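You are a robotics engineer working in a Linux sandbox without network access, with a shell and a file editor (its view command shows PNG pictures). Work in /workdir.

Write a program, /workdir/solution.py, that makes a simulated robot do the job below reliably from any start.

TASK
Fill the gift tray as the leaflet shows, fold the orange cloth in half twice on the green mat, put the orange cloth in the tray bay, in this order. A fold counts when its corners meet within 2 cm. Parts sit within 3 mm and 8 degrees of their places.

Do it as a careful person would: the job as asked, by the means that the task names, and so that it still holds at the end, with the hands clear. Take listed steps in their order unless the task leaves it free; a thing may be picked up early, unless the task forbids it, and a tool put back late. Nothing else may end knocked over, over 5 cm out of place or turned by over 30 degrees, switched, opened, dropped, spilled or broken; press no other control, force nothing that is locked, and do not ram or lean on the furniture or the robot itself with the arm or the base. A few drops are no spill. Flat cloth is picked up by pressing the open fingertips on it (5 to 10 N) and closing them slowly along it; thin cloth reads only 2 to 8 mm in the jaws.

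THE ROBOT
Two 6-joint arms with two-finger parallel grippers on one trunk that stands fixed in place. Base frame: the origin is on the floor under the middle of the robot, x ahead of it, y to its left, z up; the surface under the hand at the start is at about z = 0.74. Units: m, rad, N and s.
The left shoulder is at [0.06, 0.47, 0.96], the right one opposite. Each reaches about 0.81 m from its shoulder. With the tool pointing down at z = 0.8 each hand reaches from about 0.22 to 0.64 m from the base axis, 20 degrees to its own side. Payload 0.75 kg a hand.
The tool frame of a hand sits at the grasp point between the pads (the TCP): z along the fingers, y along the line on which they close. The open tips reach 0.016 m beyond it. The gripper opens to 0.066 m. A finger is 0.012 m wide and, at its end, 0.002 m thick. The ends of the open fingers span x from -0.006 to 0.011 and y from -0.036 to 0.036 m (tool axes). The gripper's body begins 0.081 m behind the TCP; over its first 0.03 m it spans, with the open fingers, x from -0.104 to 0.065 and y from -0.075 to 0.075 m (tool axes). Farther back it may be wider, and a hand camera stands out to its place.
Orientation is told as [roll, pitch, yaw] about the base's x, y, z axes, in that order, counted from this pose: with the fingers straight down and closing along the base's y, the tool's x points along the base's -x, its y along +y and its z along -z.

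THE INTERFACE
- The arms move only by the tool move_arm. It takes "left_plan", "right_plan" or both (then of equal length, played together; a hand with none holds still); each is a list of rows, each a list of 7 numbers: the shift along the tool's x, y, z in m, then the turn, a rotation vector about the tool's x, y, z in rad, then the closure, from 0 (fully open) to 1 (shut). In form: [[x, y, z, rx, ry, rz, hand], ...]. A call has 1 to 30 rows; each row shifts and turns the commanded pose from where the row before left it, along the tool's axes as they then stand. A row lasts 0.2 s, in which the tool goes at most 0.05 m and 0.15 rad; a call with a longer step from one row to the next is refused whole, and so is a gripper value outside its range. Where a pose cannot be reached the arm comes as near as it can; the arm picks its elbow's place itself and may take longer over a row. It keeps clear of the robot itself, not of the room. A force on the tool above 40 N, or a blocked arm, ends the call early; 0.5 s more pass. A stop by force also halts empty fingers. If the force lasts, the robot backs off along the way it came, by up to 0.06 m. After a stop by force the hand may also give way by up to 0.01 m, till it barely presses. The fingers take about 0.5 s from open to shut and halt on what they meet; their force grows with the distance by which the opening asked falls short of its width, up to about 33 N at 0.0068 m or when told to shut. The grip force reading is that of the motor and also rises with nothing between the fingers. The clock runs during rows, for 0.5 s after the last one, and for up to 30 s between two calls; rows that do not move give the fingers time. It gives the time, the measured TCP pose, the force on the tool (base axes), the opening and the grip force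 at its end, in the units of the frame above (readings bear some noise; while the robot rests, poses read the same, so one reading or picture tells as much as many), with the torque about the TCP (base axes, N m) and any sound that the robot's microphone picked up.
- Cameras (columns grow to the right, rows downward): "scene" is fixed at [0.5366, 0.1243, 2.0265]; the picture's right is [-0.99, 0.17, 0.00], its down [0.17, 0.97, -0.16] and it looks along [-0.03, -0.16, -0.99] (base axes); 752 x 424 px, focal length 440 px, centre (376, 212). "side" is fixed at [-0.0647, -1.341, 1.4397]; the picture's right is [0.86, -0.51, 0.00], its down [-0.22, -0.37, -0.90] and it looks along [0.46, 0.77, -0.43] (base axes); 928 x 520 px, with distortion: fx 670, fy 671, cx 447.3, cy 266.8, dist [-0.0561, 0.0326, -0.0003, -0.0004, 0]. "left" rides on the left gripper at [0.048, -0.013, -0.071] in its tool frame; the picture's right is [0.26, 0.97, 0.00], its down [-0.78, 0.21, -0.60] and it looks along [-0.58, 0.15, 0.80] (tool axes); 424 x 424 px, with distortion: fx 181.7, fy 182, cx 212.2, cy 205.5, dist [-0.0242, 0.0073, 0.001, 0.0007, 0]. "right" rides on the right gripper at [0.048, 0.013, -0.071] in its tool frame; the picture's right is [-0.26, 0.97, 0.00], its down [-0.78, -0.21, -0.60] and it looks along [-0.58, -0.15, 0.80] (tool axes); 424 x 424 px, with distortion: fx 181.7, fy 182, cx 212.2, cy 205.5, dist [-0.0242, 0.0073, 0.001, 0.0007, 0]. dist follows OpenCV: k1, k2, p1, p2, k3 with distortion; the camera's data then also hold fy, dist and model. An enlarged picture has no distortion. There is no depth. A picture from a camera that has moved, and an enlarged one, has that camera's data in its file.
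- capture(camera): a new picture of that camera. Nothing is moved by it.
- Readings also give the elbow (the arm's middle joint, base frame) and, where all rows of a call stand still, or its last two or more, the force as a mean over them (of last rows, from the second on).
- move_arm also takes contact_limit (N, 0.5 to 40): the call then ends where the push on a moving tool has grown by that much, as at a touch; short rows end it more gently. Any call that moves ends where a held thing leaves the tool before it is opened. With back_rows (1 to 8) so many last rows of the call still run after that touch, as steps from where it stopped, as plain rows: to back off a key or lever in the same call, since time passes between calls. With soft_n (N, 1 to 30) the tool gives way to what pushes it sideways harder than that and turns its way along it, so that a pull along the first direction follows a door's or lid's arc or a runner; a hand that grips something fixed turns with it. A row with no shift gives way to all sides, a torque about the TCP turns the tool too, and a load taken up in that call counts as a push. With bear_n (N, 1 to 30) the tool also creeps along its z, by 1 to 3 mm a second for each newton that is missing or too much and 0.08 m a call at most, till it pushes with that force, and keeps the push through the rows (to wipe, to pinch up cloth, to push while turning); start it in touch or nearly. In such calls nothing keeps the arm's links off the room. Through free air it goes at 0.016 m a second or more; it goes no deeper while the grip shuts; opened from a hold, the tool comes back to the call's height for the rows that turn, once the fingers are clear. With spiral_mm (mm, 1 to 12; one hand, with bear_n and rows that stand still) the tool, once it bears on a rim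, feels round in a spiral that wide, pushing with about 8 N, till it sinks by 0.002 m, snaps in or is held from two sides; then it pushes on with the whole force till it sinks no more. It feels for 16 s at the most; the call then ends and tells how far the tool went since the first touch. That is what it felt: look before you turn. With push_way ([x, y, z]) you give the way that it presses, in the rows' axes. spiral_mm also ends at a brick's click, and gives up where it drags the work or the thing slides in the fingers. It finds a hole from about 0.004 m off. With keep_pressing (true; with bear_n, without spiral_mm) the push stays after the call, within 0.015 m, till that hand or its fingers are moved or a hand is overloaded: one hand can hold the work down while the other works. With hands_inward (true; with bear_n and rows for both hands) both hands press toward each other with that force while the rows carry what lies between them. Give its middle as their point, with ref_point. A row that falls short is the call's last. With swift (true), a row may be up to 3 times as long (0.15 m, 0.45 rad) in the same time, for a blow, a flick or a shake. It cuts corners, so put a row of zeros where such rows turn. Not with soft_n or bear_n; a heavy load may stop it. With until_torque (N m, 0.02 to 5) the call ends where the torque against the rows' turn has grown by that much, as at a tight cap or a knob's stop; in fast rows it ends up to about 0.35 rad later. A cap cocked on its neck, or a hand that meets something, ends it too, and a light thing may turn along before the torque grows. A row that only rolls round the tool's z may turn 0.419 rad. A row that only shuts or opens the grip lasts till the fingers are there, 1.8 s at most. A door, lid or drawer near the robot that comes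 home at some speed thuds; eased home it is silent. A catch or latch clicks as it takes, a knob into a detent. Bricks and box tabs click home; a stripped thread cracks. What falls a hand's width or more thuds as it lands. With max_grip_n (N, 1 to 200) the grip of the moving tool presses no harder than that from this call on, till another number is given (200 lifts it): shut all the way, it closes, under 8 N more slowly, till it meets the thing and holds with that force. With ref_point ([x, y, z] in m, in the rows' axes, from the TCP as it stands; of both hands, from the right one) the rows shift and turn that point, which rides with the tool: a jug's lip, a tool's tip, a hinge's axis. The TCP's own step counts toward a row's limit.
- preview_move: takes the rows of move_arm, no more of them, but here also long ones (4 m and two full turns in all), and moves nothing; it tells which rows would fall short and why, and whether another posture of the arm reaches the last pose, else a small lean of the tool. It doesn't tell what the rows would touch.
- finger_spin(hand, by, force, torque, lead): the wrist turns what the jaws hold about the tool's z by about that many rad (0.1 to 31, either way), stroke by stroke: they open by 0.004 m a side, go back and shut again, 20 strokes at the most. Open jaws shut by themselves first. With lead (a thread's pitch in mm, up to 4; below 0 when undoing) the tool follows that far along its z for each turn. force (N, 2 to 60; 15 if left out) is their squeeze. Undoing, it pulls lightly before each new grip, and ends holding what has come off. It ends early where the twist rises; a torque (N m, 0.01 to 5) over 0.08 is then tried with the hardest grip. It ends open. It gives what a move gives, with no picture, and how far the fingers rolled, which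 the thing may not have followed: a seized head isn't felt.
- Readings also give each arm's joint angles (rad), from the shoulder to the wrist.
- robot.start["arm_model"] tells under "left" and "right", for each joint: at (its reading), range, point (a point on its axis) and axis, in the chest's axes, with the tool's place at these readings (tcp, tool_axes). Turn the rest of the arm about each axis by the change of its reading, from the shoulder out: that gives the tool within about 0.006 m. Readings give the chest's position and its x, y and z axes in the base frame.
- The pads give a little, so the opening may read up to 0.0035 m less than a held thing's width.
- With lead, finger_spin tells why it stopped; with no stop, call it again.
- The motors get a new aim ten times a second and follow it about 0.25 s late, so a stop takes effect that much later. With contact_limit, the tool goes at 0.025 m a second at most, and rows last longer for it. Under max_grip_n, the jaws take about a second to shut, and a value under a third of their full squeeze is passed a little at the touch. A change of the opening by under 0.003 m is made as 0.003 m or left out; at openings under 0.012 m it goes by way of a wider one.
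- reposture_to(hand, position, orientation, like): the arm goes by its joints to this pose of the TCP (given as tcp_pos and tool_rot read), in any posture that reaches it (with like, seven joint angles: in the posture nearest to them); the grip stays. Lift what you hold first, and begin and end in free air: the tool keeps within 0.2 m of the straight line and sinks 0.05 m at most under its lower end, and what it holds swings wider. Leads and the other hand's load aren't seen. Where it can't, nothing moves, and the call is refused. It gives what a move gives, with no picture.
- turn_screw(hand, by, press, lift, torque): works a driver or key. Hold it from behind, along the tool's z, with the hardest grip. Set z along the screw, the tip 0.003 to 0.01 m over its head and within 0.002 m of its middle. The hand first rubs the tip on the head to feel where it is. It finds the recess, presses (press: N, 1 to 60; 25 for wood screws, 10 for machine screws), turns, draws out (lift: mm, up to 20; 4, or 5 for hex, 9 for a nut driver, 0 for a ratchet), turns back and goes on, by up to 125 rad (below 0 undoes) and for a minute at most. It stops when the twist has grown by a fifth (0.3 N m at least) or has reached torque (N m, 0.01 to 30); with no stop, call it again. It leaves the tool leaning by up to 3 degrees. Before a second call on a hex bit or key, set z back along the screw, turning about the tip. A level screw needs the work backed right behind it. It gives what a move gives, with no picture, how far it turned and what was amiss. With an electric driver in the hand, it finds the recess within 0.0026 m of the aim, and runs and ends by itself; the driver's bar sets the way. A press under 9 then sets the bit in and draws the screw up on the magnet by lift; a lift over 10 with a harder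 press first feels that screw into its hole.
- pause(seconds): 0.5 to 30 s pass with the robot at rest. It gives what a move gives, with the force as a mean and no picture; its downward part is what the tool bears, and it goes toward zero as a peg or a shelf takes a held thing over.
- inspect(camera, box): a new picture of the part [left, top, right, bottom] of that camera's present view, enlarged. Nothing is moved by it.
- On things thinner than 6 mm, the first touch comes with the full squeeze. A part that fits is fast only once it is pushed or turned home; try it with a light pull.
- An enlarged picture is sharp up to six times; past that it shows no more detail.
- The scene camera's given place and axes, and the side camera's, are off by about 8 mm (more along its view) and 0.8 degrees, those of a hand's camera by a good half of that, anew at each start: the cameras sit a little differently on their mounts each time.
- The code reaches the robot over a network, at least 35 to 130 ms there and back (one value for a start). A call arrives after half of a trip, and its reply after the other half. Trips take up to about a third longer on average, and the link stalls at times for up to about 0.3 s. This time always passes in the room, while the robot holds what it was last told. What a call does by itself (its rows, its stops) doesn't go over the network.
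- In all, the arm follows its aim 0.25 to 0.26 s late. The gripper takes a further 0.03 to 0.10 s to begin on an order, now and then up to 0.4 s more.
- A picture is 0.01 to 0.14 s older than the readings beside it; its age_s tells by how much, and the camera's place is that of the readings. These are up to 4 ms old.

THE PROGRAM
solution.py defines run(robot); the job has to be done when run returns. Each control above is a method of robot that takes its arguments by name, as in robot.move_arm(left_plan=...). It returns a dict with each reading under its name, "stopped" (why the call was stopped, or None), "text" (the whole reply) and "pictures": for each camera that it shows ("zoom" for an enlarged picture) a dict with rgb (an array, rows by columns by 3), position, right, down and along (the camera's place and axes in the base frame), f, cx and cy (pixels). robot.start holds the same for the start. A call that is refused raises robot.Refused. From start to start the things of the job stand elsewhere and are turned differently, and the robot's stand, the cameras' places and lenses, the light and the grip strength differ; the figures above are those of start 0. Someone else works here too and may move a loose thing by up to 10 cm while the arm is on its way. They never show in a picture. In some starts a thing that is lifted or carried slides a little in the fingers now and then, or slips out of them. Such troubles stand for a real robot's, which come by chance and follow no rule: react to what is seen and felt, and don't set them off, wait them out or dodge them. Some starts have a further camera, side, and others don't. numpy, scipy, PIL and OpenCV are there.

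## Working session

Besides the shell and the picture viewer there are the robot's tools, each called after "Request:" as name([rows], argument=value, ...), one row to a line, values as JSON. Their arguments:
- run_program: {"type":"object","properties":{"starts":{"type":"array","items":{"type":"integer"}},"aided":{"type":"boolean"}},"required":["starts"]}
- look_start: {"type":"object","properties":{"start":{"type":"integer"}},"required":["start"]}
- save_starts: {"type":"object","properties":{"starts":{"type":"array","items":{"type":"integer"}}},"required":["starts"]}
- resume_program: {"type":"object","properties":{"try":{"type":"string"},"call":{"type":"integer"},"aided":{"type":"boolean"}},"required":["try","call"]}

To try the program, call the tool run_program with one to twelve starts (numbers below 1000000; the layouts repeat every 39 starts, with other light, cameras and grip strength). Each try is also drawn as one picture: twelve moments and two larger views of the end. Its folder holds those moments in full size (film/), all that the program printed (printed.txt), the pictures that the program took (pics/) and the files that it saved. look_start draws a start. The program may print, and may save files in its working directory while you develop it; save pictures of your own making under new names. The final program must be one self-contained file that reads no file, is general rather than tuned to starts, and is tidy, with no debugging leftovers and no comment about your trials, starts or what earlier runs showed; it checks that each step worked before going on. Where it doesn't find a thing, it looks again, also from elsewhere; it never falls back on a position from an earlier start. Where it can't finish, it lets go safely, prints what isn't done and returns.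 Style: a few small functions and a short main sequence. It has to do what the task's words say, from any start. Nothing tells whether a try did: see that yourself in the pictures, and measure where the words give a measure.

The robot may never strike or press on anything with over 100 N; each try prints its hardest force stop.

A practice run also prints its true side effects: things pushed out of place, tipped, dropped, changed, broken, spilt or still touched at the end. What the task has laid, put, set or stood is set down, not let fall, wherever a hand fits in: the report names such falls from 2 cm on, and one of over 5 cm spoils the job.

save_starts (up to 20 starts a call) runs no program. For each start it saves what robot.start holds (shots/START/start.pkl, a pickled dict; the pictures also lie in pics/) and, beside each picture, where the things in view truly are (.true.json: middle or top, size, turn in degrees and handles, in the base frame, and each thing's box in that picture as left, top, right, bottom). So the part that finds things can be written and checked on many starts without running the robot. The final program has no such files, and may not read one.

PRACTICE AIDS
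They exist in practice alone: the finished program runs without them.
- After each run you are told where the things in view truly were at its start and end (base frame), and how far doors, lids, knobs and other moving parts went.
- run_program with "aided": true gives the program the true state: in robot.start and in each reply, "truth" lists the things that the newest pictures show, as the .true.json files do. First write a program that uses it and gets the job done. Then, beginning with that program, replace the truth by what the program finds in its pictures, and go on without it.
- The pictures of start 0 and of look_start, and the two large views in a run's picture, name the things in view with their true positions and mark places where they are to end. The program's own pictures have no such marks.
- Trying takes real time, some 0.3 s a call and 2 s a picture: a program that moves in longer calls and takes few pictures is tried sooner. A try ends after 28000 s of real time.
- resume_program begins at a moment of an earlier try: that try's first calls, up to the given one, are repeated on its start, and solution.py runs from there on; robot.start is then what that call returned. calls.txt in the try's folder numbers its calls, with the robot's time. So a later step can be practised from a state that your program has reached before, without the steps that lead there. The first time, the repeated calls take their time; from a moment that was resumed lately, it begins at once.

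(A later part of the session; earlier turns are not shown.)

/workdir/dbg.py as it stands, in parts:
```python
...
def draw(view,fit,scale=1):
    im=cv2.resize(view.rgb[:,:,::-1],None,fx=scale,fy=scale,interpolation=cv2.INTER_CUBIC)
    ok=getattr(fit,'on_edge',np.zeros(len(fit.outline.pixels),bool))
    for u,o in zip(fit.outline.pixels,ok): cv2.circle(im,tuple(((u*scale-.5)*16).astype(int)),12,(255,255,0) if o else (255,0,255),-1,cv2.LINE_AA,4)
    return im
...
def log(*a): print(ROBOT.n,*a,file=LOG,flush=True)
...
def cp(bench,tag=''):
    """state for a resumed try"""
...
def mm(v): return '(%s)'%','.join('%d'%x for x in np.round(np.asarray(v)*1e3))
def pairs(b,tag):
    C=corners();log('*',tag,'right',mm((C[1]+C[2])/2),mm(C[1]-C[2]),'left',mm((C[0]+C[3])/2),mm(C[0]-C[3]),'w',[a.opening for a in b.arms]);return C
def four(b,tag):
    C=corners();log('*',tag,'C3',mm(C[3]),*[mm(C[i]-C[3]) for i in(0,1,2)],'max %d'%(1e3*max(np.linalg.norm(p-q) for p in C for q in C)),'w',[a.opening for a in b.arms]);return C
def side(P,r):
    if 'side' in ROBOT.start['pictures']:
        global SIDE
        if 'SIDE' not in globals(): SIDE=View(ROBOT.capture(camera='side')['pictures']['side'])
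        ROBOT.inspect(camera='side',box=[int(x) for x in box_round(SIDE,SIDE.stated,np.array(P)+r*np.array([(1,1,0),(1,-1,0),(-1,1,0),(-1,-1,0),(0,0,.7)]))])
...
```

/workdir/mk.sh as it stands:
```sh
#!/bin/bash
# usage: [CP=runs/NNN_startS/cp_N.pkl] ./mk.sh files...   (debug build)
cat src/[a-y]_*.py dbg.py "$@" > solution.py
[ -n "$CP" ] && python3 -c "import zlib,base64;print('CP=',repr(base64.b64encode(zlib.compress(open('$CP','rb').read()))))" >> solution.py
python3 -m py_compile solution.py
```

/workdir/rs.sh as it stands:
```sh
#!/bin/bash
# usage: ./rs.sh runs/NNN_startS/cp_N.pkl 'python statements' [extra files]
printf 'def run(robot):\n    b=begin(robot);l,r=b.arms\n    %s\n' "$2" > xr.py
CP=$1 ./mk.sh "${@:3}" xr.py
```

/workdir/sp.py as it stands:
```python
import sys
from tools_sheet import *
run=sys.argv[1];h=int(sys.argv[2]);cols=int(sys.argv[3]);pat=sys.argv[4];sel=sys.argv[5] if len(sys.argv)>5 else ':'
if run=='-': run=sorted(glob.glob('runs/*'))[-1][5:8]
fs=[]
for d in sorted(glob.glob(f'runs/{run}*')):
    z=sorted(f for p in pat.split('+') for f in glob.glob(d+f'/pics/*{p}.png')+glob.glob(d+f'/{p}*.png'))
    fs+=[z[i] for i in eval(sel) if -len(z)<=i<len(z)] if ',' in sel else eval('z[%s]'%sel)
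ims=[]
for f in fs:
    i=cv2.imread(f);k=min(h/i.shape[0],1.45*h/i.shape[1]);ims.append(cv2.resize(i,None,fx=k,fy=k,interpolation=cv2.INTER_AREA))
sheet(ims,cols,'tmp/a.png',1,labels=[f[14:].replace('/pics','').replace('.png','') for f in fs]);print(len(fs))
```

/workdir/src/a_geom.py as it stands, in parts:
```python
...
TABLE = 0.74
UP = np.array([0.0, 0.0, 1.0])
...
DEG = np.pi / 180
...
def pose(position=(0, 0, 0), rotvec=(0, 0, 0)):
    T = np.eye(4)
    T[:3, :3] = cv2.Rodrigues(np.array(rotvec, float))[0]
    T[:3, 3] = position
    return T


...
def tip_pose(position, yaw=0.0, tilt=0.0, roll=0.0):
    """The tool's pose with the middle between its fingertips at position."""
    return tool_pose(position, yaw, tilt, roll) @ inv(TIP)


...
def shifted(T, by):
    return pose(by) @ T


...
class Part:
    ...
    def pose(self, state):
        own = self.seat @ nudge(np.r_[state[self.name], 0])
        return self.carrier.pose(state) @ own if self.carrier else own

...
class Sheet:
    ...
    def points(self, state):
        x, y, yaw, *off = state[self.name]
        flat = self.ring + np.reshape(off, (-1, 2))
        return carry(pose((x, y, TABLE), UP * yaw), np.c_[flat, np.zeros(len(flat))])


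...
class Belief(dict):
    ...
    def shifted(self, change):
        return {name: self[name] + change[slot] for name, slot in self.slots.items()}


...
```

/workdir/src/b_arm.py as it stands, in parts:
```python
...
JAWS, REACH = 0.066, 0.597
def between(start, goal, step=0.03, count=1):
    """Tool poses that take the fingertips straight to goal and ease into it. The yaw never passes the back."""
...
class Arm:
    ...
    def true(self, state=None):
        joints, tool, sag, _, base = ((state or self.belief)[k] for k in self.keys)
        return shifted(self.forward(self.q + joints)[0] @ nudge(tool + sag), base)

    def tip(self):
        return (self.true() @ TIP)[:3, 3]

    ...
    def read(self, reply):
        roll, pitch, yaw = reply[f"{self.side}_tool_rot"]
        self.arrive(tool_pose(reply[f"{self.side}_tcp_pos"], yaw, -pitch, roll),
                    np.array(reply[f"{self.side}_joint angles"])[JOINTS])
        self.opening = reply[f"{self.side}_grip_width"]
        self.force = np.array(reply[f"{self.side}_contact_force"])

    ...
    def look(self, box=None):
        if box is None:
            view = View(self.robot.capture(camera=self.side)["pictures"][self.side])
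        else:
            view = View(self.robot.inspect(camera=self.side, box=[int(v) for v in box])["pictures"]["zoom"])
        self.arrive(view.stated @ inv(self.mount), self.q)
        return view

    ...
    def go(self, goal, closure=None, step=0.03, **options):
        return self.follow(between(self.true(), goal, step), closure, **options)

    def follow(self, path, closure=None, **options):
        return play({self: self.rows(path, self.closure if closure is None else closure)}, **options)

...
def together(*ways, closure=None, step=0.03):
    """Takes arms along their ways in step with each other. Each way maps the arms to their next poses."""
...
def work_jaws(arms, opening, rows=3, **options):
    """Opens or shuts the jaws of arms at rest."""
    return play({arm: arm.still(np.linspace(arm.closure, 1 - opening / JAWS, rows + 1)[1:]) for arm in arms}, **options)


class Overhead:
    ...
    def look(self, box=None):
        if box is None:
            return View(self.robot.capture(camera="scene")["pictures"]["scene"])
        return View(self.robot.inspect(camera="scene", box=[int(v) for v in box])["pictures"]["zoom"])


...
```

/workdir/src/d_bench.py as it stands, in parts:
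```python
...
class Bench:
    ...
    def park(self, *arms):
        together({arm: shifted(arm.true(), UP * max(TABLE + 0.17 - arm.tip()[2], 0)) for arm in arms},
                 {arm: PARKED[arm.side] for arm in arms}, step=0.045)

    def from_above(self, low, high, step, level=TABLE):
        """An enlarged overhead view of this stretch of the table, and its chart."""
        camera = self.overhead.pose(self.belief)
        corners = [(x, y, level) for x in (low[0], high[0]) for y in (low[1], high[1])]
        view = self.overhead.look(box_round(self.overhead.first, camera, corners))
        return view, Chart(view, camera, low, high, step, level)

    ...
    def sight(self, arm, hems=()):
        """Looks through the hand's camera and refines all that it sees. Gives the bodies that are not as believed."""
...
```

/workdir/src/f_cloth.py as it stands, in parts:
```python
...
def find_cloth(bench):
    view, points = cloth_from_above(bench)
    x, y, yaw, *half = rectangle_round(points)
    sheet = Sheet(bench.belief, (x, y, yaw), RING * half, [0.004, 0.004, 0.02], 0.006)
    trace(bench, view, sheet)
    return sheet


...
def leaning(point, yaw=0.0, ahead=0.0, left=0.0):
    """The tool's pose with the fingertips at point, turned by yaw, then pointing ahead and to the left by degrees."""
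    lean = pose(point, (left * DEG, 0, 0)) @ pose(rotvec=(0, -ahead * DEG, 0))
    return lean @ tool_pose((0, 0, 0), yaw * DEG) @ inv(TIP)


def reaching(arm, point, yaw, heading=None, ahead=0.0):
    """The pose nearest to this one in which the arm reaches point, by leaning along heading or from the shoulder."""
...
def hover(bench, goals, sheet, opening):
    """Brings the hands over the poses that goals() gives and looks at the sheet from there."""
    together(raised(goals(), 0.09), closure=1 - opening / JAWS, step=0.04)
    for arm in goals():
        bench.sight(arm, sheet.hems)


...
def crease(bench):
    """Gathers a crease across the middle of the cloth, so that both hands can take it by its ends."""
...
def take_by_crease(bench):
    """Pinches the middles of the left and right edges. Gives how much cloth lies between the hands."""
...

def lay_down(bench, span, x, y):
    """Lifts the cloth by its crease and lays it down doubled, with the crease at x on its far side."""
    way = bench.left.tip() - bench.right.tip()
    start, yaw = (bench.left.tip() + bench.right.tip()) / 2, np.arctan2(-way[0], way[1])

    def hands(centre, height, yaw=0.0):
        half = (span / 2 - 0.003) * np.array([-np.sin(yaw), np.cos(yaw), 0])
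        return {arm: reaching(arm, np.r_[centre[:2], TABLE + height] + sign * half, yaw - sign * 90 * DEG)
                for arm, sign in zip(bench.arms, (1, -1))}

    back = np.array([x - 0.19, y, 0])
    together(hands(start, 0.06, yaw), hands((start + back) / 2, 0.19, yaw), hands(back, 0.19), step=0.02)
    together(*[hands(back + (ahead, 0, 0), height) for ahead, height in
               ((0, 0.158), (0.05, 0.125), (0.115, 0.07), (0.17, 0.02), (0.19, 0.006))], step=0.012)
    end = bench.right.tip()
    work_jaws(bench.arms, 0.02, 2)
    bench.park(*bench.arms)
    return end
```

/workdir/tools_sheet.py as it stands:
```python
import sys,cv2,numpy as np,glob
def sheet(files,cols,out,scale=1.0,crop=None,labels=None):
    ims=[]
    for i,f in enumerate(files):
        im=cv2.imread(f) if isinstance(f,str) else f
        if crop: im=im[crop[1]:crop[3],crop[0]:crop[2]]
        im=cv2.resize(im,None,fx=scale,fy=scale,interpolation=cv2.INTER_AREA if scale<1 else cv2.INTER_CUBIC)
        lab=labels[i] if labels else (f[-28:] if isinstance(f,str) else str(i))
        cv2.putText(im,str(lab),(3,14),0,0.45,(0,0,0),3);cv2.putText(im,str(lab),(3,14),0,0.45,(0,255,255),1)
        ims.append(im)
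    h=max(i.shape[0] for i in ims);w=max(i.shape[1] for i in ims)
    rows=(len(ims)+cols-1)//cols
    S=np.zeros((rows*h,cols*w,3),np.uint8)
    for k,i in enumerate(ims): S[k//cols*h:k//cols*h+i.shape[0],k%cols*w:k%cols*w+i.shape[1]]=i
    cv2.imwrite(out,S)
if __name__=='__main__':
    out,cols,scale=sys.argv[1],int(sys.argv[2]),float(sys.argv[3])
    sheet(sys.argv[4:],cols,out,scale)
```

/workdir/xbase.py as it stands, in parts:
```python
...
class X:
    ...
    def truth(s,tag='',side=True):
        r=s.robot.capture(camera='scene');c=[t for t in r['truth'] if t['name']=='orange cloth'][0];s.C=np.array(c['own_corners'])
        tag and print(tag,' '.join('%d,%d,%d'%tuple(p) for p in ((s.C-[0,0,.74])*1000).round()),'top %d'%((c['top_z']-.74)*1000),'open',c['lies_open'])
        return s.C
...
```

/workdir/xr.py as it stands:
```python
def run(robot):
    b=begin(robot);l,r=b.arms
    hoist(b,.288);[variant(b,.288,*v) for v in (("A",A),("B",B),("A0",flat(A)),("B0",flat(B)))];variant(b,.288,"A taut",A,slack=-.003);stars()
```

```bash
cd /workdir && python3 - <<'E'
s=open('src/f_cloth.py').read();i=s.index('def lay_down')
s=s[:i]+'''def lay_down(bench, span, x, y):
    """Lifts the cloth by its crease and lays it down doubled, with the crease at x on its far side."""
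    way = bench.left.tip() - bench.right.tip()
    start, yaw = (bench.left.tip() + bench.right.tip()) / 2, np.arctan2(-way[0], way[1])

    def hands(centre, height, ahead=0.0, yaw=0.0):
        half = (span / 2 - 0.002) * np.array([-np.sin(yaw), np.cos(yaw), 0])
        return {arm: reaching(arm, np.r_[centre[:2], TABLE + height] + sign * half, yaw - sign * 90 * DEG, None, ahead)
                for arm, sign in zip(bench.arms, (1, -1))}

    back = np.array([x - LAYING[-1][0], y, 0])
    together(hands(start, 0.06, 0, yaw), hands((start + back) / 2, 0.19, 0, yaw), hands(back, 0.19, -20), step=0.02)
    together(*[hands(back + (s, 0, 0), height, ahead) for s, height, ahead in LAYING], step=0.012)
    end = bench.right.tip()
    work_jaws(bench.arms, 0.02, 2)
    bench.park(*bench.arms)
    return end


LAYING = [(0, 0.146, -20), (0.03, 0.13, -20), (0.075, 0.113, -20), (0.125, 0.085, -15), (0.175, 0.035, -10),
          (0.205, 0.006, 0)]


def lift_end(bench, sheet, end):
    """The left hand takes the right end of the crease and lifts it, so that a finger fits under the end."""
    arm, end = bench.left, np.r_[end[:2], TABLE]
    arm.go(leaning(end + (0, 0.1, 0.1), 0, 0, -10), step=0.045)
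    hover(bench, lambda: {arm: leaning(end, 90, 0, -20)}, sheet, 0.036)
    log('* strip', mm(sheet.points(bench.belief)[2] - UP * TABLE), mm(sheet.points(bench.belief)[0] - UP * TABLE), 'far right', mm(sheet.points(bench.belief)[4] - end))
    arm.go(leaning(end + UP * 0.019, 90, 0, -20), step=0.015)
    arm.go(leaning(end + UP * 0.007, 90, 0, -20), step=0.004)
    work_jaws([arm], 0, 8)
    depth = arm.tip()[0] - sheet.points(bench.belief)[2, 0]
    arm.go(leaning(end + (-0.025, 0.01, 0.08), 90, 0, -20), step=0.012)
    return depth


def scoop(bench, corner):
    """The right hand slides one finger under the lifted end and takes both layers by the near corner."""
    arm = bench.right

    def low_finger(x, y, z=0.0, opening=JAWS):
        return tip_pose(corner + (x, y, z + 0.003), roll=52 * DEG) @ pose((0, opening / 2, 0))

    arm.go(low_finger(0.042, -0.065, 0.06), 0, step=0.04)
    bench.sight(arm)
    arm.go(low_finger(0.042, -0.045, 0.03), step=0.015)
    arm.go(low_finger(0.042, -0.03), step=0.005)
    arm.look()
    arm.follow(between(arm.true(), low_finger(0.042, 0.017), 0.008))
    arm.go(low_finger(0.024, 0.017), step=0.008)
    shares = np.r_[np.linspace(0.1, 1, 10), 1, 1]
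    arm.follow([low_finger(0.024, 0.017 + 0.005 * t, 0.01 * t, JAWS * (1 - t)) for t in shares], shares)


def turn_over(bench, span):
    """Both hands draw the right end up and back, carry it over, and lay it on the left end."""
    left, right = bench.arms

    def hands(x, y, height, ahead, side, rise=0.0, yaw=0, left_side=-42):
        return {left: leaning((x, y, TABLE + height + rise), yaw, 0, left_side),
                right: leaning((x - np.sqrt(span ** 2 - rise ** 2), y, TABLE + height), 0, ahead, side)}

    y = right.tip()[1]
    together(hands(0.42, y - 0.015, 0.065, -3, 28, 0.04, 65, -35), hands(0.42, (y - 0.135) / 2, 0.12, 8, 8, 0.02, 30),
             hands(0.42, -0.135, 0.155, 22, -2, 0, 0, -45), step=0.012)

    def aim(tag):
        C = pairs(bench, tag); b = (C[0] + C[3]) / 2; ear = (C[1] + C[2]) / 2 - right.tip() + UP * TABLE; log('* ear', mm(ear))
        return b[0] - ear[0] + span, b[1]
    x, y = aim('top'); bench.overhead.look(); left.look(); right.look(); cp(bench, 'top')
    together(hands(x, y - 0.14, 0.145, 30, 0), hands(x, y - 0.09, 0.11, 30, -12), step=0.012)
    x, y = aim('low'); bench.overhead.look(); left.look(); right.look()
    together(hands(x, y - 0.065, 0.06, 30, -20), hands(x, y - 0.05, 0.016, 30, -20), step=0.012)
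    aim('laid'); four(bench, 'laid'); left.look(); right.look()
    work_jaws(bench.arms, 0.0165, 2)
    together({arm: shifted(arm.true(), (0, 0.02, 0.06)) for arm in bench.arms})
    bench.park(*bench.arms)
'''
open('src/f_cloth.py','w').write(s)
E
cat > y5.py <<'E'
def fold1(b):
    crease(b);s=take_by_crease(b);pairs(b,"pinched %.3f"%s);cp(b);b.end=lay_down(b,s,.445,.145);pairs(b,"laid");cp(b,"fold1")
def fold2(b):
    sh=find_cloth(b);cv2.imwrite('fit%03d.jpg'%ROBOT.n,draw(*b.last));b.last=None;d=lift_end(b,sh,b.end);pairs(b,'sail %.3f'%d)
    scoop(b,sh.points(b.belief)[2]);pairs(b,'scooped');b.right.look();cp(b,'scooped')
    turn_over(b,d-.016);four(b,'FOLD2');b.from_above((.24,-.17),(.52,.14),.01);cp(b,'fold2')
E
./rs.sh runs/073_start16/cp_192.pkl 'b.end=lay_down(b,.288,.445,.145);pairs(b,"laid");cp(b,"fold1");fold2(b);stars()' y5.py
```

```text
(no output)
```

Request:
resume_program(try="073_start16", call=192, aided=true)

```text
start 16: the program ran to its end; ended at 329 s after 44 calls; force stops 0; side effects: none; picture: runs/076_start16/film.png
truly, at the start (base frame, m): incense stand middle [0.435, 0.005, 0.757], turned 19.0 degrees; blue powder jar middle [0.38, -0.052, 0.765], turned -39.0 degrees; brass bell middle [0.481, -0.104, 0.779], turned -53.0 degrees; green powder jar middle [0.547, -0.015, 0.765], turned -46.0 degrees; brass candlestick middle [0.306, -0.022, 0.763], turned -83.0 degrees; white candle middle [0.238, -0.02, 0.765], turned 129.0 degrees; stubby incense stick middle [0.274, -0.094, 0.758], turned -152.0 degrees; orange cloth middle [0.434, 0.256, 0.742], its own corners [[0.285, 0.439, 0.74], [0.245, 0.112, 0.74], [0.583, 0.071, 0.74], [0.622, 0.399, 0.74]], 100% lying open; green mat top [0.547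, 0.02, 0.74], turned -90.0 degrees; tray bay top [0.365, -0.285, 0.745], turned -90.0 degrees; red-lined gift tray middle [0.396, -0.285, 0.752], turned -90.0 degrees
truly, at the end (base frame, m): incense stand middle [0.513, -0.191, 0.769], turned 34.0 degrees; blue powder jar middle [0.512, -0.231, 0.777], turned -39.0 degrees; brass bell middle [0.513, -0.282, 0.791], turned -53.0 degrees; green powder jar middle [0.511, -0.331, 0.777], turned -2.0 degrees; brass candlestick middle [0.512, -0.378, 0.775], turned -83.0 degrees; white candle middle [0.512, -0.377, 0.807], turned -141.0 degrees; stubby incense stick middle [0.513, -0.191, 0.792], turned -151.0 degrees; orange cloth middle [0.39, -0.009, 0.749], its own corners [[0.311, 0.061, 0.741], [0.315, 0.009, 0.774], [0.316, 0.003, 0.764], [0.313, 0.057, 0.74]], 19% lying open; green mat top [0.547, 0.02, 0.74], turned -90.0 degrees; tray bay top [0.365, -0.285, 0.745], turned -90.0 degrees; gold parcel middle [0.337, -0.675, 0.757], turned -85.0 degrees; wick packet middle [0.447, -0.675, 0.755], turned -93.0 degrees; teal box lid flap middle [0.412, -0.783, 0.741], turned to 0.0 degrees (shut 90.0, open 0.0); teal box left lid wing middle [0.275, -0.896, 0.741], turned to 0.0 degrees (shut 90.0, open 0.0); teal box lid middle [0.412, -0.9, 0.741], turned to 0.0 degrees (shut 90.0, open 0.0)
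truly, parts that move: teal box lid flap turns from 90 (shut) to 0 (open) degrees: 0 at the start, 0 to 0 on the way, 0 at the end; teal box left lid wing turns from 90 (shut) to 0 (open) degrees: 0 at the start, 0 to 0 on the way, 0 at the end; teal box lid turns from 90 (shut) to 0 (open) degrees: 0 at the start, 0 to 0 on the way, 0 at the end
195 WRIST right 66 0.603 [-40. -23. 121.  -0.  82. -40.]
197 * laid right (312,-27,0) (-4,6,0) left (298,310,1) (-3,2,1) w [0.0196, 0.0204]
201 * strip (314,-32,0) (298,309,0) far right (2,-25,0)
206 * sail 0.135 right (314,-30,7) (-3,7,-2) left (300,305,1) (-3,2,1) w [0.0016, 0.0204]
215 * scooped right (312,-26,31) (-1,6,-3) left (300,298,1) (-3,2,1) w [0.0016, 0.0016]
218 * top right (276,-134,160) (-6,2,7) left (314,78,1) (-3,1,1) w [0.0016, 0.0016]
218 * ear (-24,2,8)
223 * low right (314,-12,115) (-5,3,6) left (311,56,1) (-2,4,1) w [0.0016, 0.0016]
223 * ear (-24,4,4)
228 * laid right (314,8,23) (-5,3,6) left (312,58,1) (-1,4,1) w [0.0016, 0.0016]
228 * ear (-24,4,4)
229 * laid C3 (313,56,0) (-2,4,1) (-2,-46,26) (3,-48,20) max 55 w [0.0016, 0.0016]
233 WRIST right 70 0.599 [-40. -23. 121.  -0.  82. -40.]
235 * FOLD2 C3 (313,57,0) (-2,4,1) (2,-48,34) (3,-54,24) max 62 w [0.0164, 0.0164]
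```

```bash
cd /workdir && python3 sp.py - 330 4 left+right+scene+zoom -12:
```

```text
12
```

View /workdir/tmp/a.png

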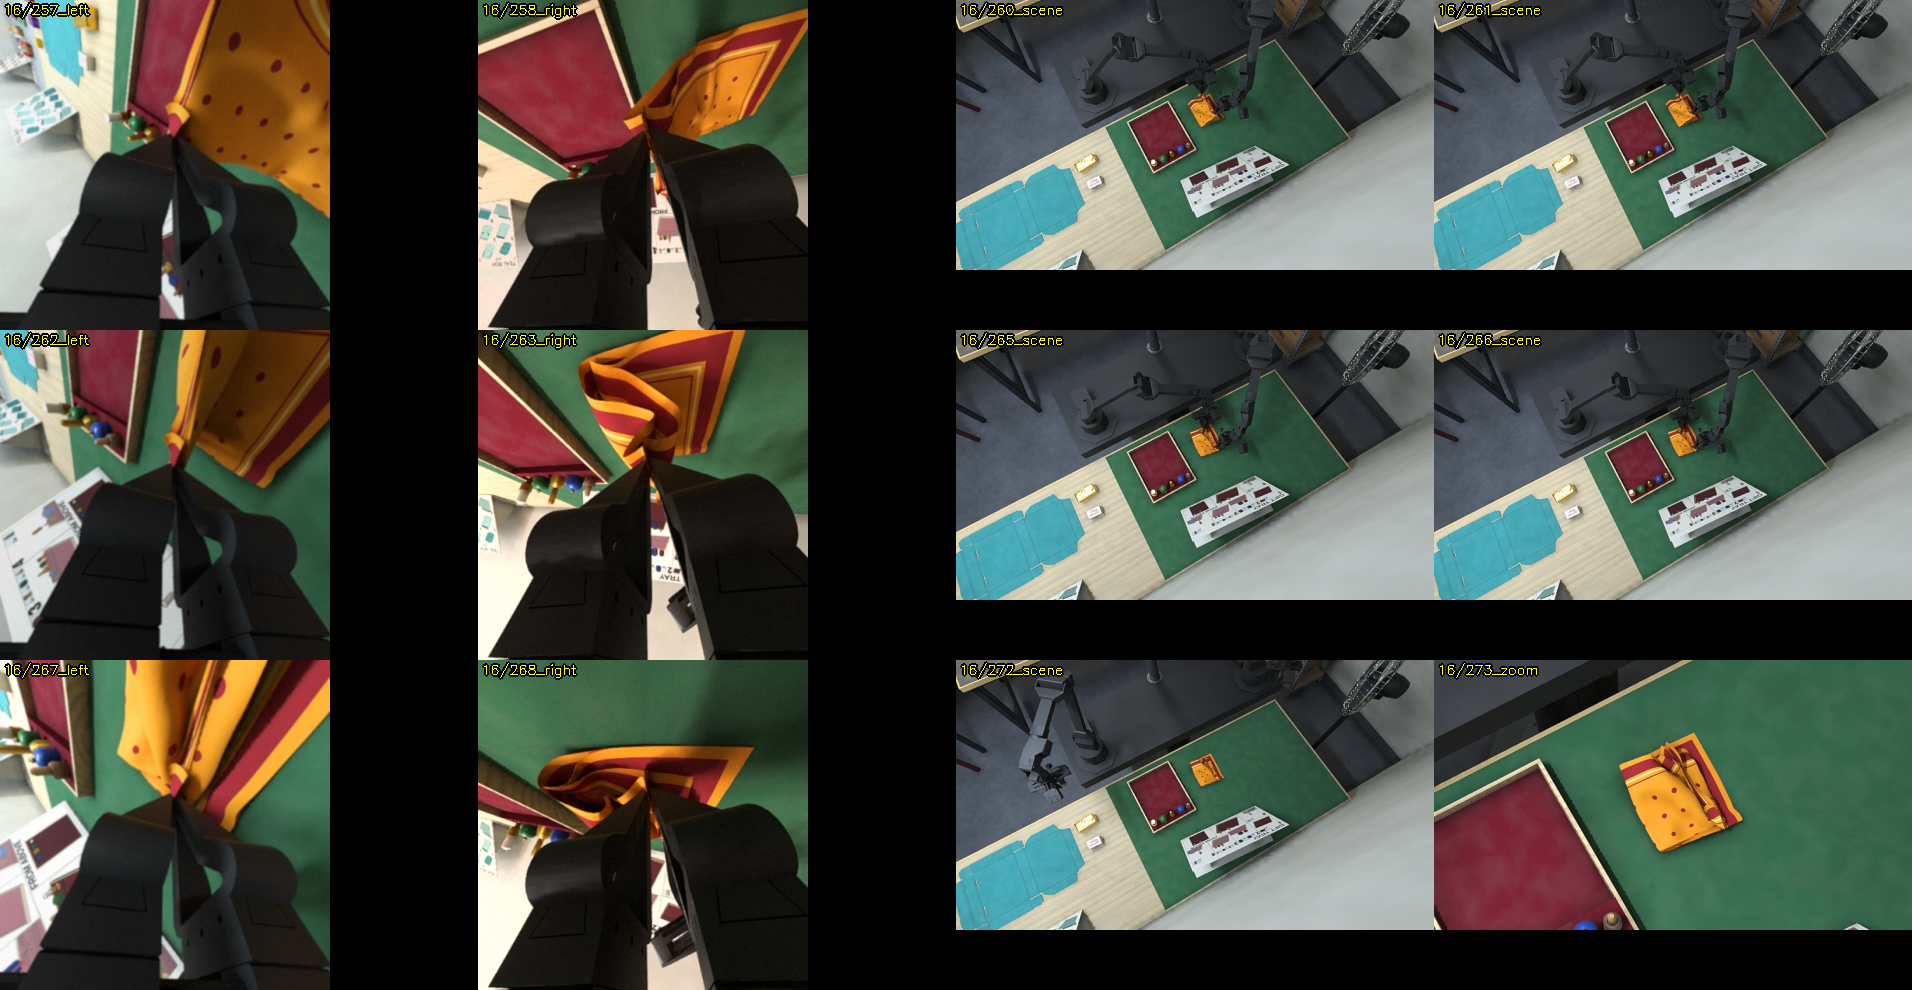

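```bash
cd /workdir && cat > y6.py <<'E'
def H(b,span,x,y,height,ahead,side,left_side=-42):
    return {b.left:leaning((x,y,TABLE+height),0,0,left_side),b.right:leaning((x-span,y,TABLE+height),0,ahead,side)}
def aim(b,span,tag):
    C=pairs(b,tag);c=(C[0]+C[3])/2;ear=(C[1]+C[2])/2-b.right.tip()+UP*TABLE;log('* ear',mm(ear),'q',[np.round(a.q[3:]/DEG) for a in b.arms])
    return c[0]-ear[0]+span,c[1]
def arc(b,span=.119):
    x,y=aim(b,span,'top')
    together(H(b,span,x,y-.15,.15,30,0),H(b,span,x,y-.11,.13,30,-10),step=.012);x,y=aim(b,span,'a');b.right.look()
    together(H(b,span,x,y-.05,.09,30,-12),step=.012);x,y=aim(b,span,'b');b.right.look()
    together(H(b,span,x,y-.02,.05,30,-10),step=.012);x,y=aim(b,span,'c');b.right.look()
    together(H(b,span,x,y-.012,.02,30,-10),step=.012);x,y=aim(b,span,'d');b.right.look();b.left.look();cp(b,'laid')
    work_jaws(b.arms,.02,3);four(b,'open');b.right.look()
    together({a:shifted(a.true(),(0,0,.05)) for a in b.arms},step=.01);four(b,'up');b.right.look()
    b.park(*b.arms);four(b,'FOLD2');b.from_above((.24,-.17),(.52,.14),.01)
E
./rs.sh runs/076_start16/cp_221.pkl 'arc(b);stars()' y6.py
```

```text
(no output)
```

Request:
resume_program(try="076_start16", call=221, aided=true)

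```text
start 16: the program ran to its end; ended at 337 s after 23 calls; force stops 0; side effects: none; picture: runs/077_start16/film.png
truly, at the start (base frame, m): incense stand middle [0.435, 0.005, 0.757], turned 19.0 degrees; blue powder jar middle [0.38, -0.052, 0.765], turned -39.0 degrees; brass bell middle [0.481, -0.104, 0.779], turned -53.0 degrees; green powder jar middle [0.547, -0.015, 0.765], turned -46.0 degrees; brass candlestick middle [0.306, -0.022, 0.763], turned -83.0 degrees; white candle middle [0.238, -0.02, 0.765], turned 129.0 degrees; stubby incense stick middle [0.274, -0.094, 0.758], turned -152.0 degrees; orange cloth middle [0.434, 0.256, 0.742], its own corners [[0.285, 0.439, 0.74], [0.245, 0.112, 0.74], [0.583, 0.071, 0.74], [0.622, 0.399, 0.74]], 100% lying open; green mat top [0.547, 0.02, 0.74], turned -90.0 degrees; tray bay top [0.365, -0.285, 0.745], turned -90.0 degrees; red-lined gift tray middle [0.396, -0.285, 0.752], turned -90.0 degrees
truly, at the end (base frame, m): incense stand middle [0.513, -0.191, 0.769], turned 34.0 degrees; blue powder jar middle [0.512, -0.231, 0.777], turned -39.0 degrees; brass bell middle [0.513, -0.282, 0.791], turned -53.0 degrees; green powder jar middle [0.511, -0.331, 0.777], turned -2.0 degrees; brass candlestick middle [0.512, -0.378, 0.775], turned -83.0 degrees; white candle middle [0.512, -0.377, 0.807], turned -141.0 degrees; stubby incense stick middle [0.513, -0.191, 0.792], turned -151.0 degrees; orange cloth middle [0.39, 0.008, 0.747], its own corners [[0.309, 0.059, 0.741], [0.315, 0.078, 0.74], [0.313, 0.059, 0.757], [0.311, 0.054, 0.74]], 21% lying open; green mat top [0.547, 0.02, 0.74], turned -90.0 degrees; tray bay top [0.365, -0.285, 0.745], turned -90.0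 degrees; gold parcel middle [0.337, -0.675, 0.757], turned -85.0 degrees; wick packet middle [0.447, -0.675, 0.755], turned -93.0 degrees; teal box lid flap middle [0.412, -0.783, 0.741], turned to 0.0 degrees (shut 90.0, open 0.0); teal box left lid wing middle [0.275, -0.896, 0.741], turned to 0.0 degrees (shut 90.0, open 0.0); teal box lid middle [0.412, -0.9, 0.741], turned to 0.0 degrees (shut 90.0, open 0.0)
truly, parts that move: teal box lid flap turns from 90 (shut) to 0 (open) degrees: 0 at the start, 0 to 0 on the way, 0 at the end; teal box left lid wing turns from 90 (shut) to 0 (open) degrees: 0 at the start, 0 to 0 on the way, 0 at the end; teal box lid turns from 90 (shut) to 0 (open) degrees: 0 at the start, 0 to 0 on the way, 0 at the end
222 * top right (276,-134,160) (-6,1,6) left (312,66,1) (-3,2,1) w [0.0016, 0.0016]
222 * ear (-24,2,9) q [array([34., 52., 40.]), array([-22.,  56.,  81.])]
224 * a right (314,-44,136) (-5,2,7) left (311,56,1) (-2,3,1) w [0.0016, 0.0016]
224 * ear (-23,3,5) q [array([40., 49., 24.]), array([-31.,  69.,  84.])]
227 * b right (312,8,94) (-5,2,6) left (310,55,1) (-3,4,1) w [0.0016, 0.0016]
227 * ear (-24,3,5) q [array([48., 44.,  9.]), array([-30.,  75.,  83.])]
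230 * c right (312,40,55) (-5,2,6) left (311,55,1) (-2,4,1) w [0.0016, 0.0016]
230 * ear (-24,4,5) q [array([56., 41., -2.]), array([-30.,  73.,  84.])]
233 * d right (312,43,27) (-5,2,6) left (310,56,1) (-1,5,1) w [0.0016, 0.0016]
233 * ear (-24,3,5) q [array([60., 40., -9.]), array([-30.,  72.,  85.])]
237 * open C3 (311,54,0) (-1,5,1) (4,5,36) (2,0,22) max 36 w [0.0204, 0.0204]
240 * up C3 (311,54,0) (-2,5,1) (5,24,0) (2,5,16) max 25 w [0.0204, 0.0204]
243 * FOLD2 C3 (311,54,0) (-2,5,1) (4,24,0) (2,5,17) max 25 w [0.0204, 0.0204]
```

```bash
cd /workdir && python3 sp.py - 330 4 left+right+zoom -8:
```

```text
8
```

View /workdir/tmp/a.png

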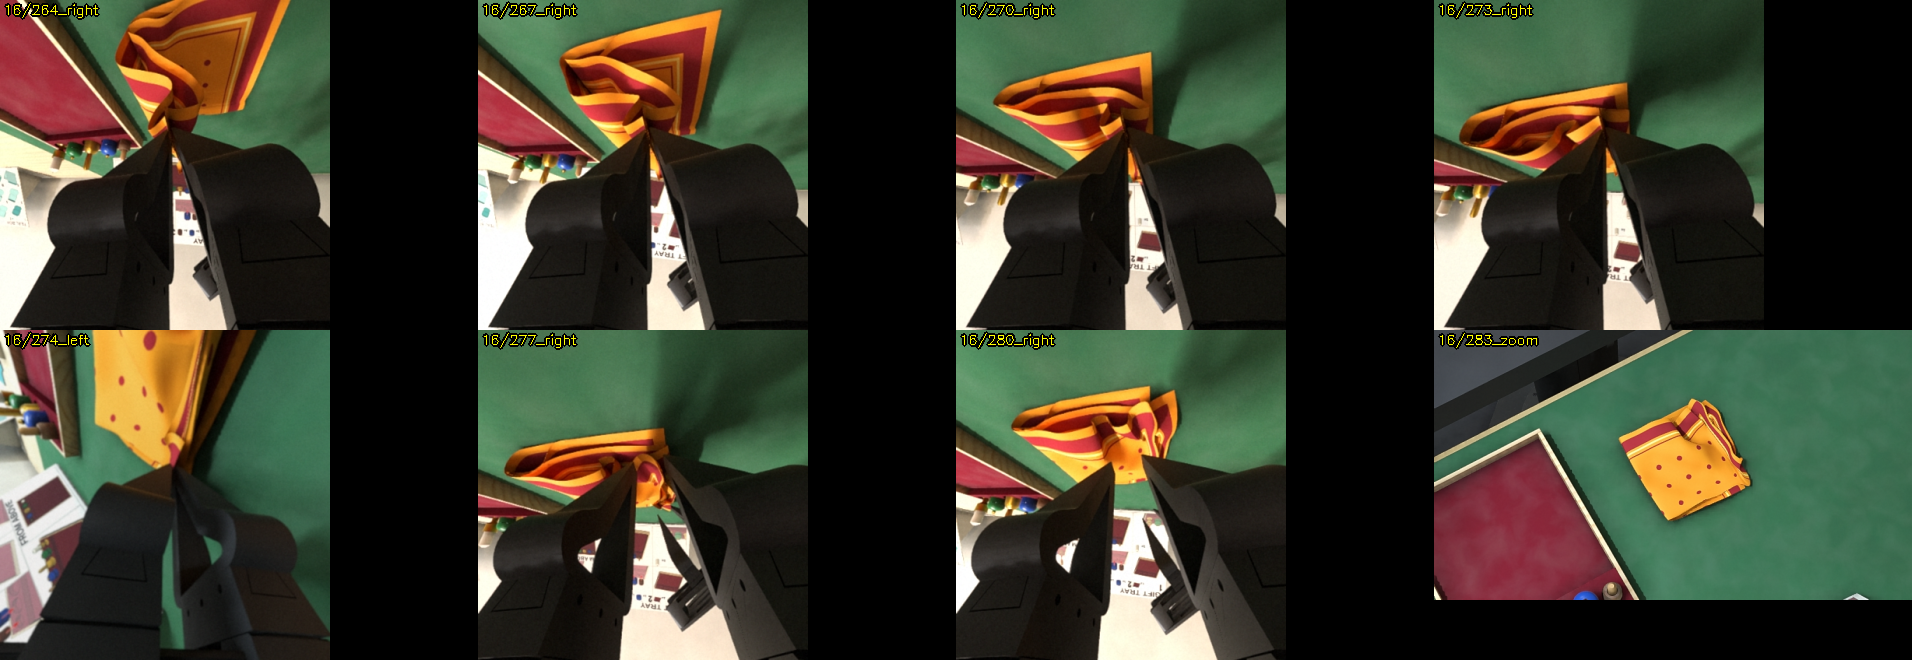

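```bash
cd /workdir && cat >> y6.py <<'E'
def loop_at(): t=ROBOT.truth['orange cloth'];return mm(np.array(t['centre'])-UP*TABLE),mm(t['size']) if 'size' in t else list(t)
def arc2(b,ways,span=.119):
    x,y=aim(b,span,'top')
    for dy,h,side in ways:
        together(H(b,span,x,y+dy,h,30,side),step=.012);x,y=aim(b,span,str((dy,h)));log('*',*loop_at());b.right.look()
    cp(b,'laid')
    work_jaws(b.arms,.02,3);four(b,'open')
    together({a:shifted(a.true(),(0,0,.05)) for a in b.arms},step=.01);four(b,'up');b.right.look()
    b.park(*b.arms);four(b,'FOLD2');log('*',*loop_at());b.from_above((.24,-.17),(.52,.14),.01)
E
sed -i "s/log('\* ear',mm(ear),'q'.*/None/" y6.py
./rs.sh runs/076_start16/cp_221.pkl 'arc2(b,[(-.16,.115,-5),(-.11,.07,-15),(-.06,.04,-20),(-.025,.022,-14)]);stars()' y6.py
```

```text
(no output)
```

Request:
resume_program(try="076_start16", call=221, aided=true)

```text
start 16: the program ran to its end; ended at 332 s after 21 calls; force stops 0; side effects: none; picture: runs/078_start16/film.png
truly, at the start (base frame, m): incense stand middle [0.435, 0.005, 0.757], turned 19.0 degrees; blue powder jar middle [0.38, -0.052, 0.765], turned -39.0 degrees; brass bell middle [0.481, -0.104, 0.779], turned -53.0 degrees; green powder jar middle [0.547, -0.015, 0.765], turned -46.0 degrees; brass candlestick middle [0.306, -0.022, 0.763], turned -83.0 degrees; white candle middle [0.238, -0.02, 0.765], turned 129.0 degrees; stubby incense stick middle [0.274, -0.094, 0.758], turned -152.0 degrees; orange cloth middle [0.434, 0.256, 0.742], its own corners [[0.285, 0.439, 0.74], [0.245, 0.112, 0.74], [0.583, 0.071, 0.74], [0.622, 0.399, 0.74]], 100% lying open; green mat top [0.547, 0.02, 0.74], turned -90.0 degrees; tray bay top [0.365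, -0.285, 0.745], turned -90.0 degrees; red-lined gift tray middle [0.396, -0.285, 0.752], turned -90.0 degrees
truly, at the end (base frame, m): incense stand middle [0.513, -0.191, 0.769], turned 34.0 degrees; blue powder jar middle [0.512, -0.231, 0.777], turned -39.0 degrees; brass bell middle [0.513, -0.282, 0.791], turned -53.0 degrees; green powder jar middle [0.511, -0.331, 0.777], turned -2.0 degrees; brass candlestick middle [0.512, -0.378, 0.775], turned -83.0 degrees; white candle middle [0.512, -0.377, 0.807], turned -141.0 degrees; stubby incense stick middle [0.513, -0.191, 0.792], turned -151.0 degrees; orange cloth middle [0.389, -0.003, 0.747], its own corners [[0.307, 0.053, 0.741], [0.308, 0.059, 0.74], [0.309, 0.053, 0.749], [0.309, 0.05, 0.74]], 20% lying open; green mat top [0.547, 0.02, 0.74], turned -90.0 degrees; tray bay top [0.365, -0.285, 0.745], turned -90.0 degrees; gold parcel middle [0.337, -0.675, 0.757], turned -85.0 degrees; wick packet middle [0.447, -0.675, 0.755], turned -93.0 degrees; teal box lid flap middle [0.412, -0.783, 0.741], turned to 0.0 degrees (shut 90.0, open 0.0); teal box left lid wing middle [0.275, -0.896, 0.741], turned to 0.0 degrees (shut 90.0, open 0.0); teal box lid middle [0.412, -0.9, 0.741], turned to 0.0 degrees (shut 90.0, open 0.0)
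truly, parts that move: teal box lid flap turns from 90 (shut) to 0 (open) degrees: 0 at the start, 0 to 0 on the way, 0 at the end; teal box left lid wing turns from 90 (shut) to 0 (open) degrees: 0 at the start, 0 to 0 on the way, 0 at the end; teal box lid turns from 90 (shut) to 0 (open) degrees: 0 at the start, 0 to 0 on the way, 0 at the end
222 * top right (276,-134,160) (-6,1,6) left (312,65,1) (-4,2,1) w [0.0016, 0.0016]
224 * (-0.16, 0.115) right (314,-93,121) (-5,2,6) left (310,54,1) (-3,2,1) w [0.0016, 0.0016]
224 * (390,-61,45) ['name', 'centre', 'corners', 'top_z', 'own_corners', 'lies_open']
227 * (-0.11, 0.07) right (310,-55,74) (-5,2,6) left (308,51,1) (-2,2,1) w [0.0016, 0.0016]
227 * (390,-49,24) ['name', 'centre', 'corners', 'top_z', 'own_corners', 'lies_open']
230 * (-0.06, 0.04) right (308,-6,44) (-5,3,6) left (308,52,1) (-2,3,1) w [0.0016, 0.0016]
230 * (390,-26,18) ['name', 'centre', 'corners', 'top_z', 'own_corners', 'lies_open']
233 * (-0.025, 0.022) right (309,28,28) (-4,3,6) left (308,52,1) (-1,3,1) w [0.0016, 0.0016]
233 * (391,-6,12) ['name', 'centre', 'corners', 'top_z', 'own_corners', 'lies_open']
236 * open C3 (309,50,0) (-2,3,1) (5,-8,35) (-1,-15,24) max 36 w [0.0198, 0.0196]
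238 * up C3 (309,50,0) (-2,3,1) (0,9,3) (0,0,11) max 12 w [0.0198, 0.0196]
241 * FOLD2 C3 (309,50,0) (-2,3,1) (-1,9,0) (0,3,9) max 10 w [0.0198, 0.0196]
241 * (389,-3,7) ['name', 'centre', 'corners', 'top_z', 'own_corners', 'lies_open']
```

```bash
cd /workdir && python3 sp.py - 300 3 left+right+zoom -6:
```

```text
6
```

View /workdir/tmp/a.png

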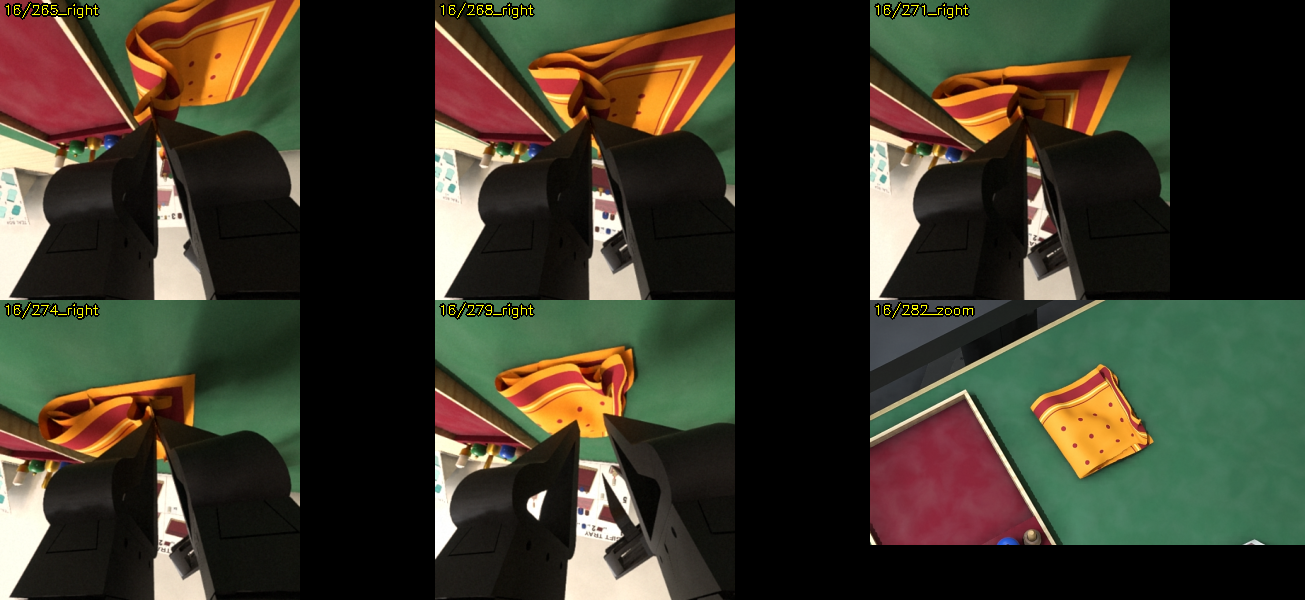

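```bash
cd /workdir && grep -n checkpoint runs/076_start16/log.txt; cat > y7.py <<'E'
def scoop2(b,corner,end,lower=.03,deep=.017,xin=.024):
    arm=b.right
    def low_finger(x,y,z=0.0,opening=JAWS): return tip_pose(corner+(x,y,z+0.003),roll=52*DEG)@pose((0,opening/2,0))
    Z=[96,66,328,298]
    arm.go(low_finger(0.042,-0.065,0.06),0,step=0.04);b.sight(arm)
    arm.go(low_finger(0.042,-0.045,0.03),step=0.015);arm.go(low_finger(0.042,-0.03),step=0.005);arm.look(Z)
    arm.go(low_finger(0.042,deep),step=0.008);arm.look(Z);pairs(b,'under')
    arm.go(low_finger(xin,deep),step=0.008);arm.look(Z);pairs(b,'slid')
    if lower: b.left.go(leaning(np.r_[end[:2],TABLE]+(-.003,0.003,lower),90,0,-20),step=.012);arm.look(Z);pairs(b,'lowered')
    for shares in(np.linspace(.1,.6,6),np.r_[.7,.8,.9,1,1,1]):
        arm.follow([low_finger(xin,deep+0.005*t,0.01*t,JAWS*(1-t)) for t in shares],shares);arm.look(Z);pairs(b,'closing')
    log('* tip',mm(arm.tip()-UP*TABLE))
    arm.go(shifted(arm.true(),(0,-.01,.03)),step=.01);arm.look(Z)
def t1(b,**k):
    sh=find_cloth(b);b.last=None;d=lift_end(b,sh,b.end);pairs(b,'sail %.3f'%d);b.sh=sh;cp(b,'sail');scoop2(b,sh.points(b.belief)[2],b.end,**k);cp(b,'scooped')
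E
./rs.sh runs/076_start16/cp_197.pkl 't1(b);stars()' y7.py
```

```text
3:197 checkpoint fold1
9:216 checkpoint scooped
12:221 checkpoint top
20:236 checkpoint fold2
```

Request:
resume_program(try="076_start16", call=197, aided=true)

```text
start 16: the program ran to its end; ended at 313 s after 31 calls; force stops 0; side effects: gift cloth is still touched; picture: runs/079_start16/film.png
truly, at the start (base frame, m): incense stand middle [0.435, 0.005, 0.757], turned 19.0 degrees; blue powder jar middle [0.38, -0.052, 0.765], turned -39.0 degrees; brass bell middle [0.481, -0.104, 0.779], turned -53.0 degrees; green powder jar middle [0.547, -0.015, 0.765], turned -46.0 degrees; brass candlestick middle [0.306, -0.022, 0.763], turned -83.0 degrees; white candle middle [0.238, -0.02, 0.765], turned 129.0 degrees; stubby incense stick middle [0.274, -0.094, 0.758], turned -152.0 degrees; orange cloth middle [0.434, 0.256, 0.742], its own corners [[0.285, 0.439, 0.74], [0.245, 0.112, 0.74], [0.583, 0.071, 0.74], [0.622, 0.399, 0.74]], 100% lying open; green mat top [0.547, 0.02, 0.74], turned -90.0 degrees; tray bay top [0.365, -0.285, 0.745], turned -90.0 degrees; red-lined gift tray middle [0.396, -0.285, 0.752], turned -90.0 degrees
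truly, at the end (base frame, m): incense stand middle [0.513, -0.191, 0.769], turned 34.0 degrees; blue powder jar middle [0.512, -0.231, 0.777], turned -39.0 degrees; brass bell middle [0.513, -0.282, 0.791], turned -53.0 degrees; green powder jar middle [0.511, -0.331, 0.777], turned -2.0 degrees; brass candlestick middle [0.512, -0.378, 0.775], turned -83.0 degrees; white candle middle [0.512, -0.377, 0.807], turned -141.0 degrees; orange cloth middle [0.382, 0.124, 0.751], its own corners [[0.29, 0.284, 0.741], [0.326, -0.04, 0.795], [0.332, -0.046, 0.798], [0.292, 0.279, 0.74]], 44% lying open; green mat top [0.547, 0.02, 0.74], turned -90.0 degrees; tray bay top [0.365, -0.285, 0.745], turned -90.0 degrees; red-lined gift tray middle [0.396, -0.285, 0.752], turned -90.0 degrees; leaflet middle [0.756, -0.107, 0.873], turned -95.0 degrees
truly, parts that move: teal box lid flap turns from 90 (shut) to 0 (open) degrees: 0 at the start, 0 to 0 on the way, 0 at the end; teal box left lid wing turns from 90 (shut) to 0 (open) degrees: 0 at the start, 0 to 0 on the way, 0 at the end; teal box lid turns from 90 (shut) to 0 (open) degrees: 0 at the start, 0 to 0 on the way, 0 at the end
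201 * strip (314,-32,0) (297,310,0) far right (3,-25,0)
206 * sail 0.135 right (318,-32,8) (-3,7,-3) left (300,304,1) (-4,2,1) w [0.0016, 0.0204]
214 * under right (322,-35,9) (-2,8,-3) left (300,300,1) (-3,2,1) w [0.0016, 0.066]
217 * slid right (320,-34,10) (-1,7,-3) left (300,300,1) (-3,2,1) w [0.0016, 0.066]
220 * lowered right (324,-33,14) (-3,6,-5) left (300,299,1) (-3,2,1) w [0.0016, 0.066]
223 * closing right (328,-30,27) (-5,6,-4) left (300,299,1) (-3,2,1) w [0.0016, 0.026]
226 * closing right (331,-32,30) (-6,6,-4) left (298,294,1) (-3,3,1) w [0.0016, 0.0016]
226 * tip (338,-11,13)
```

```bash
cd /workdir && python3 sp.py - 380 4 zoom -7:
```

```text
7
```

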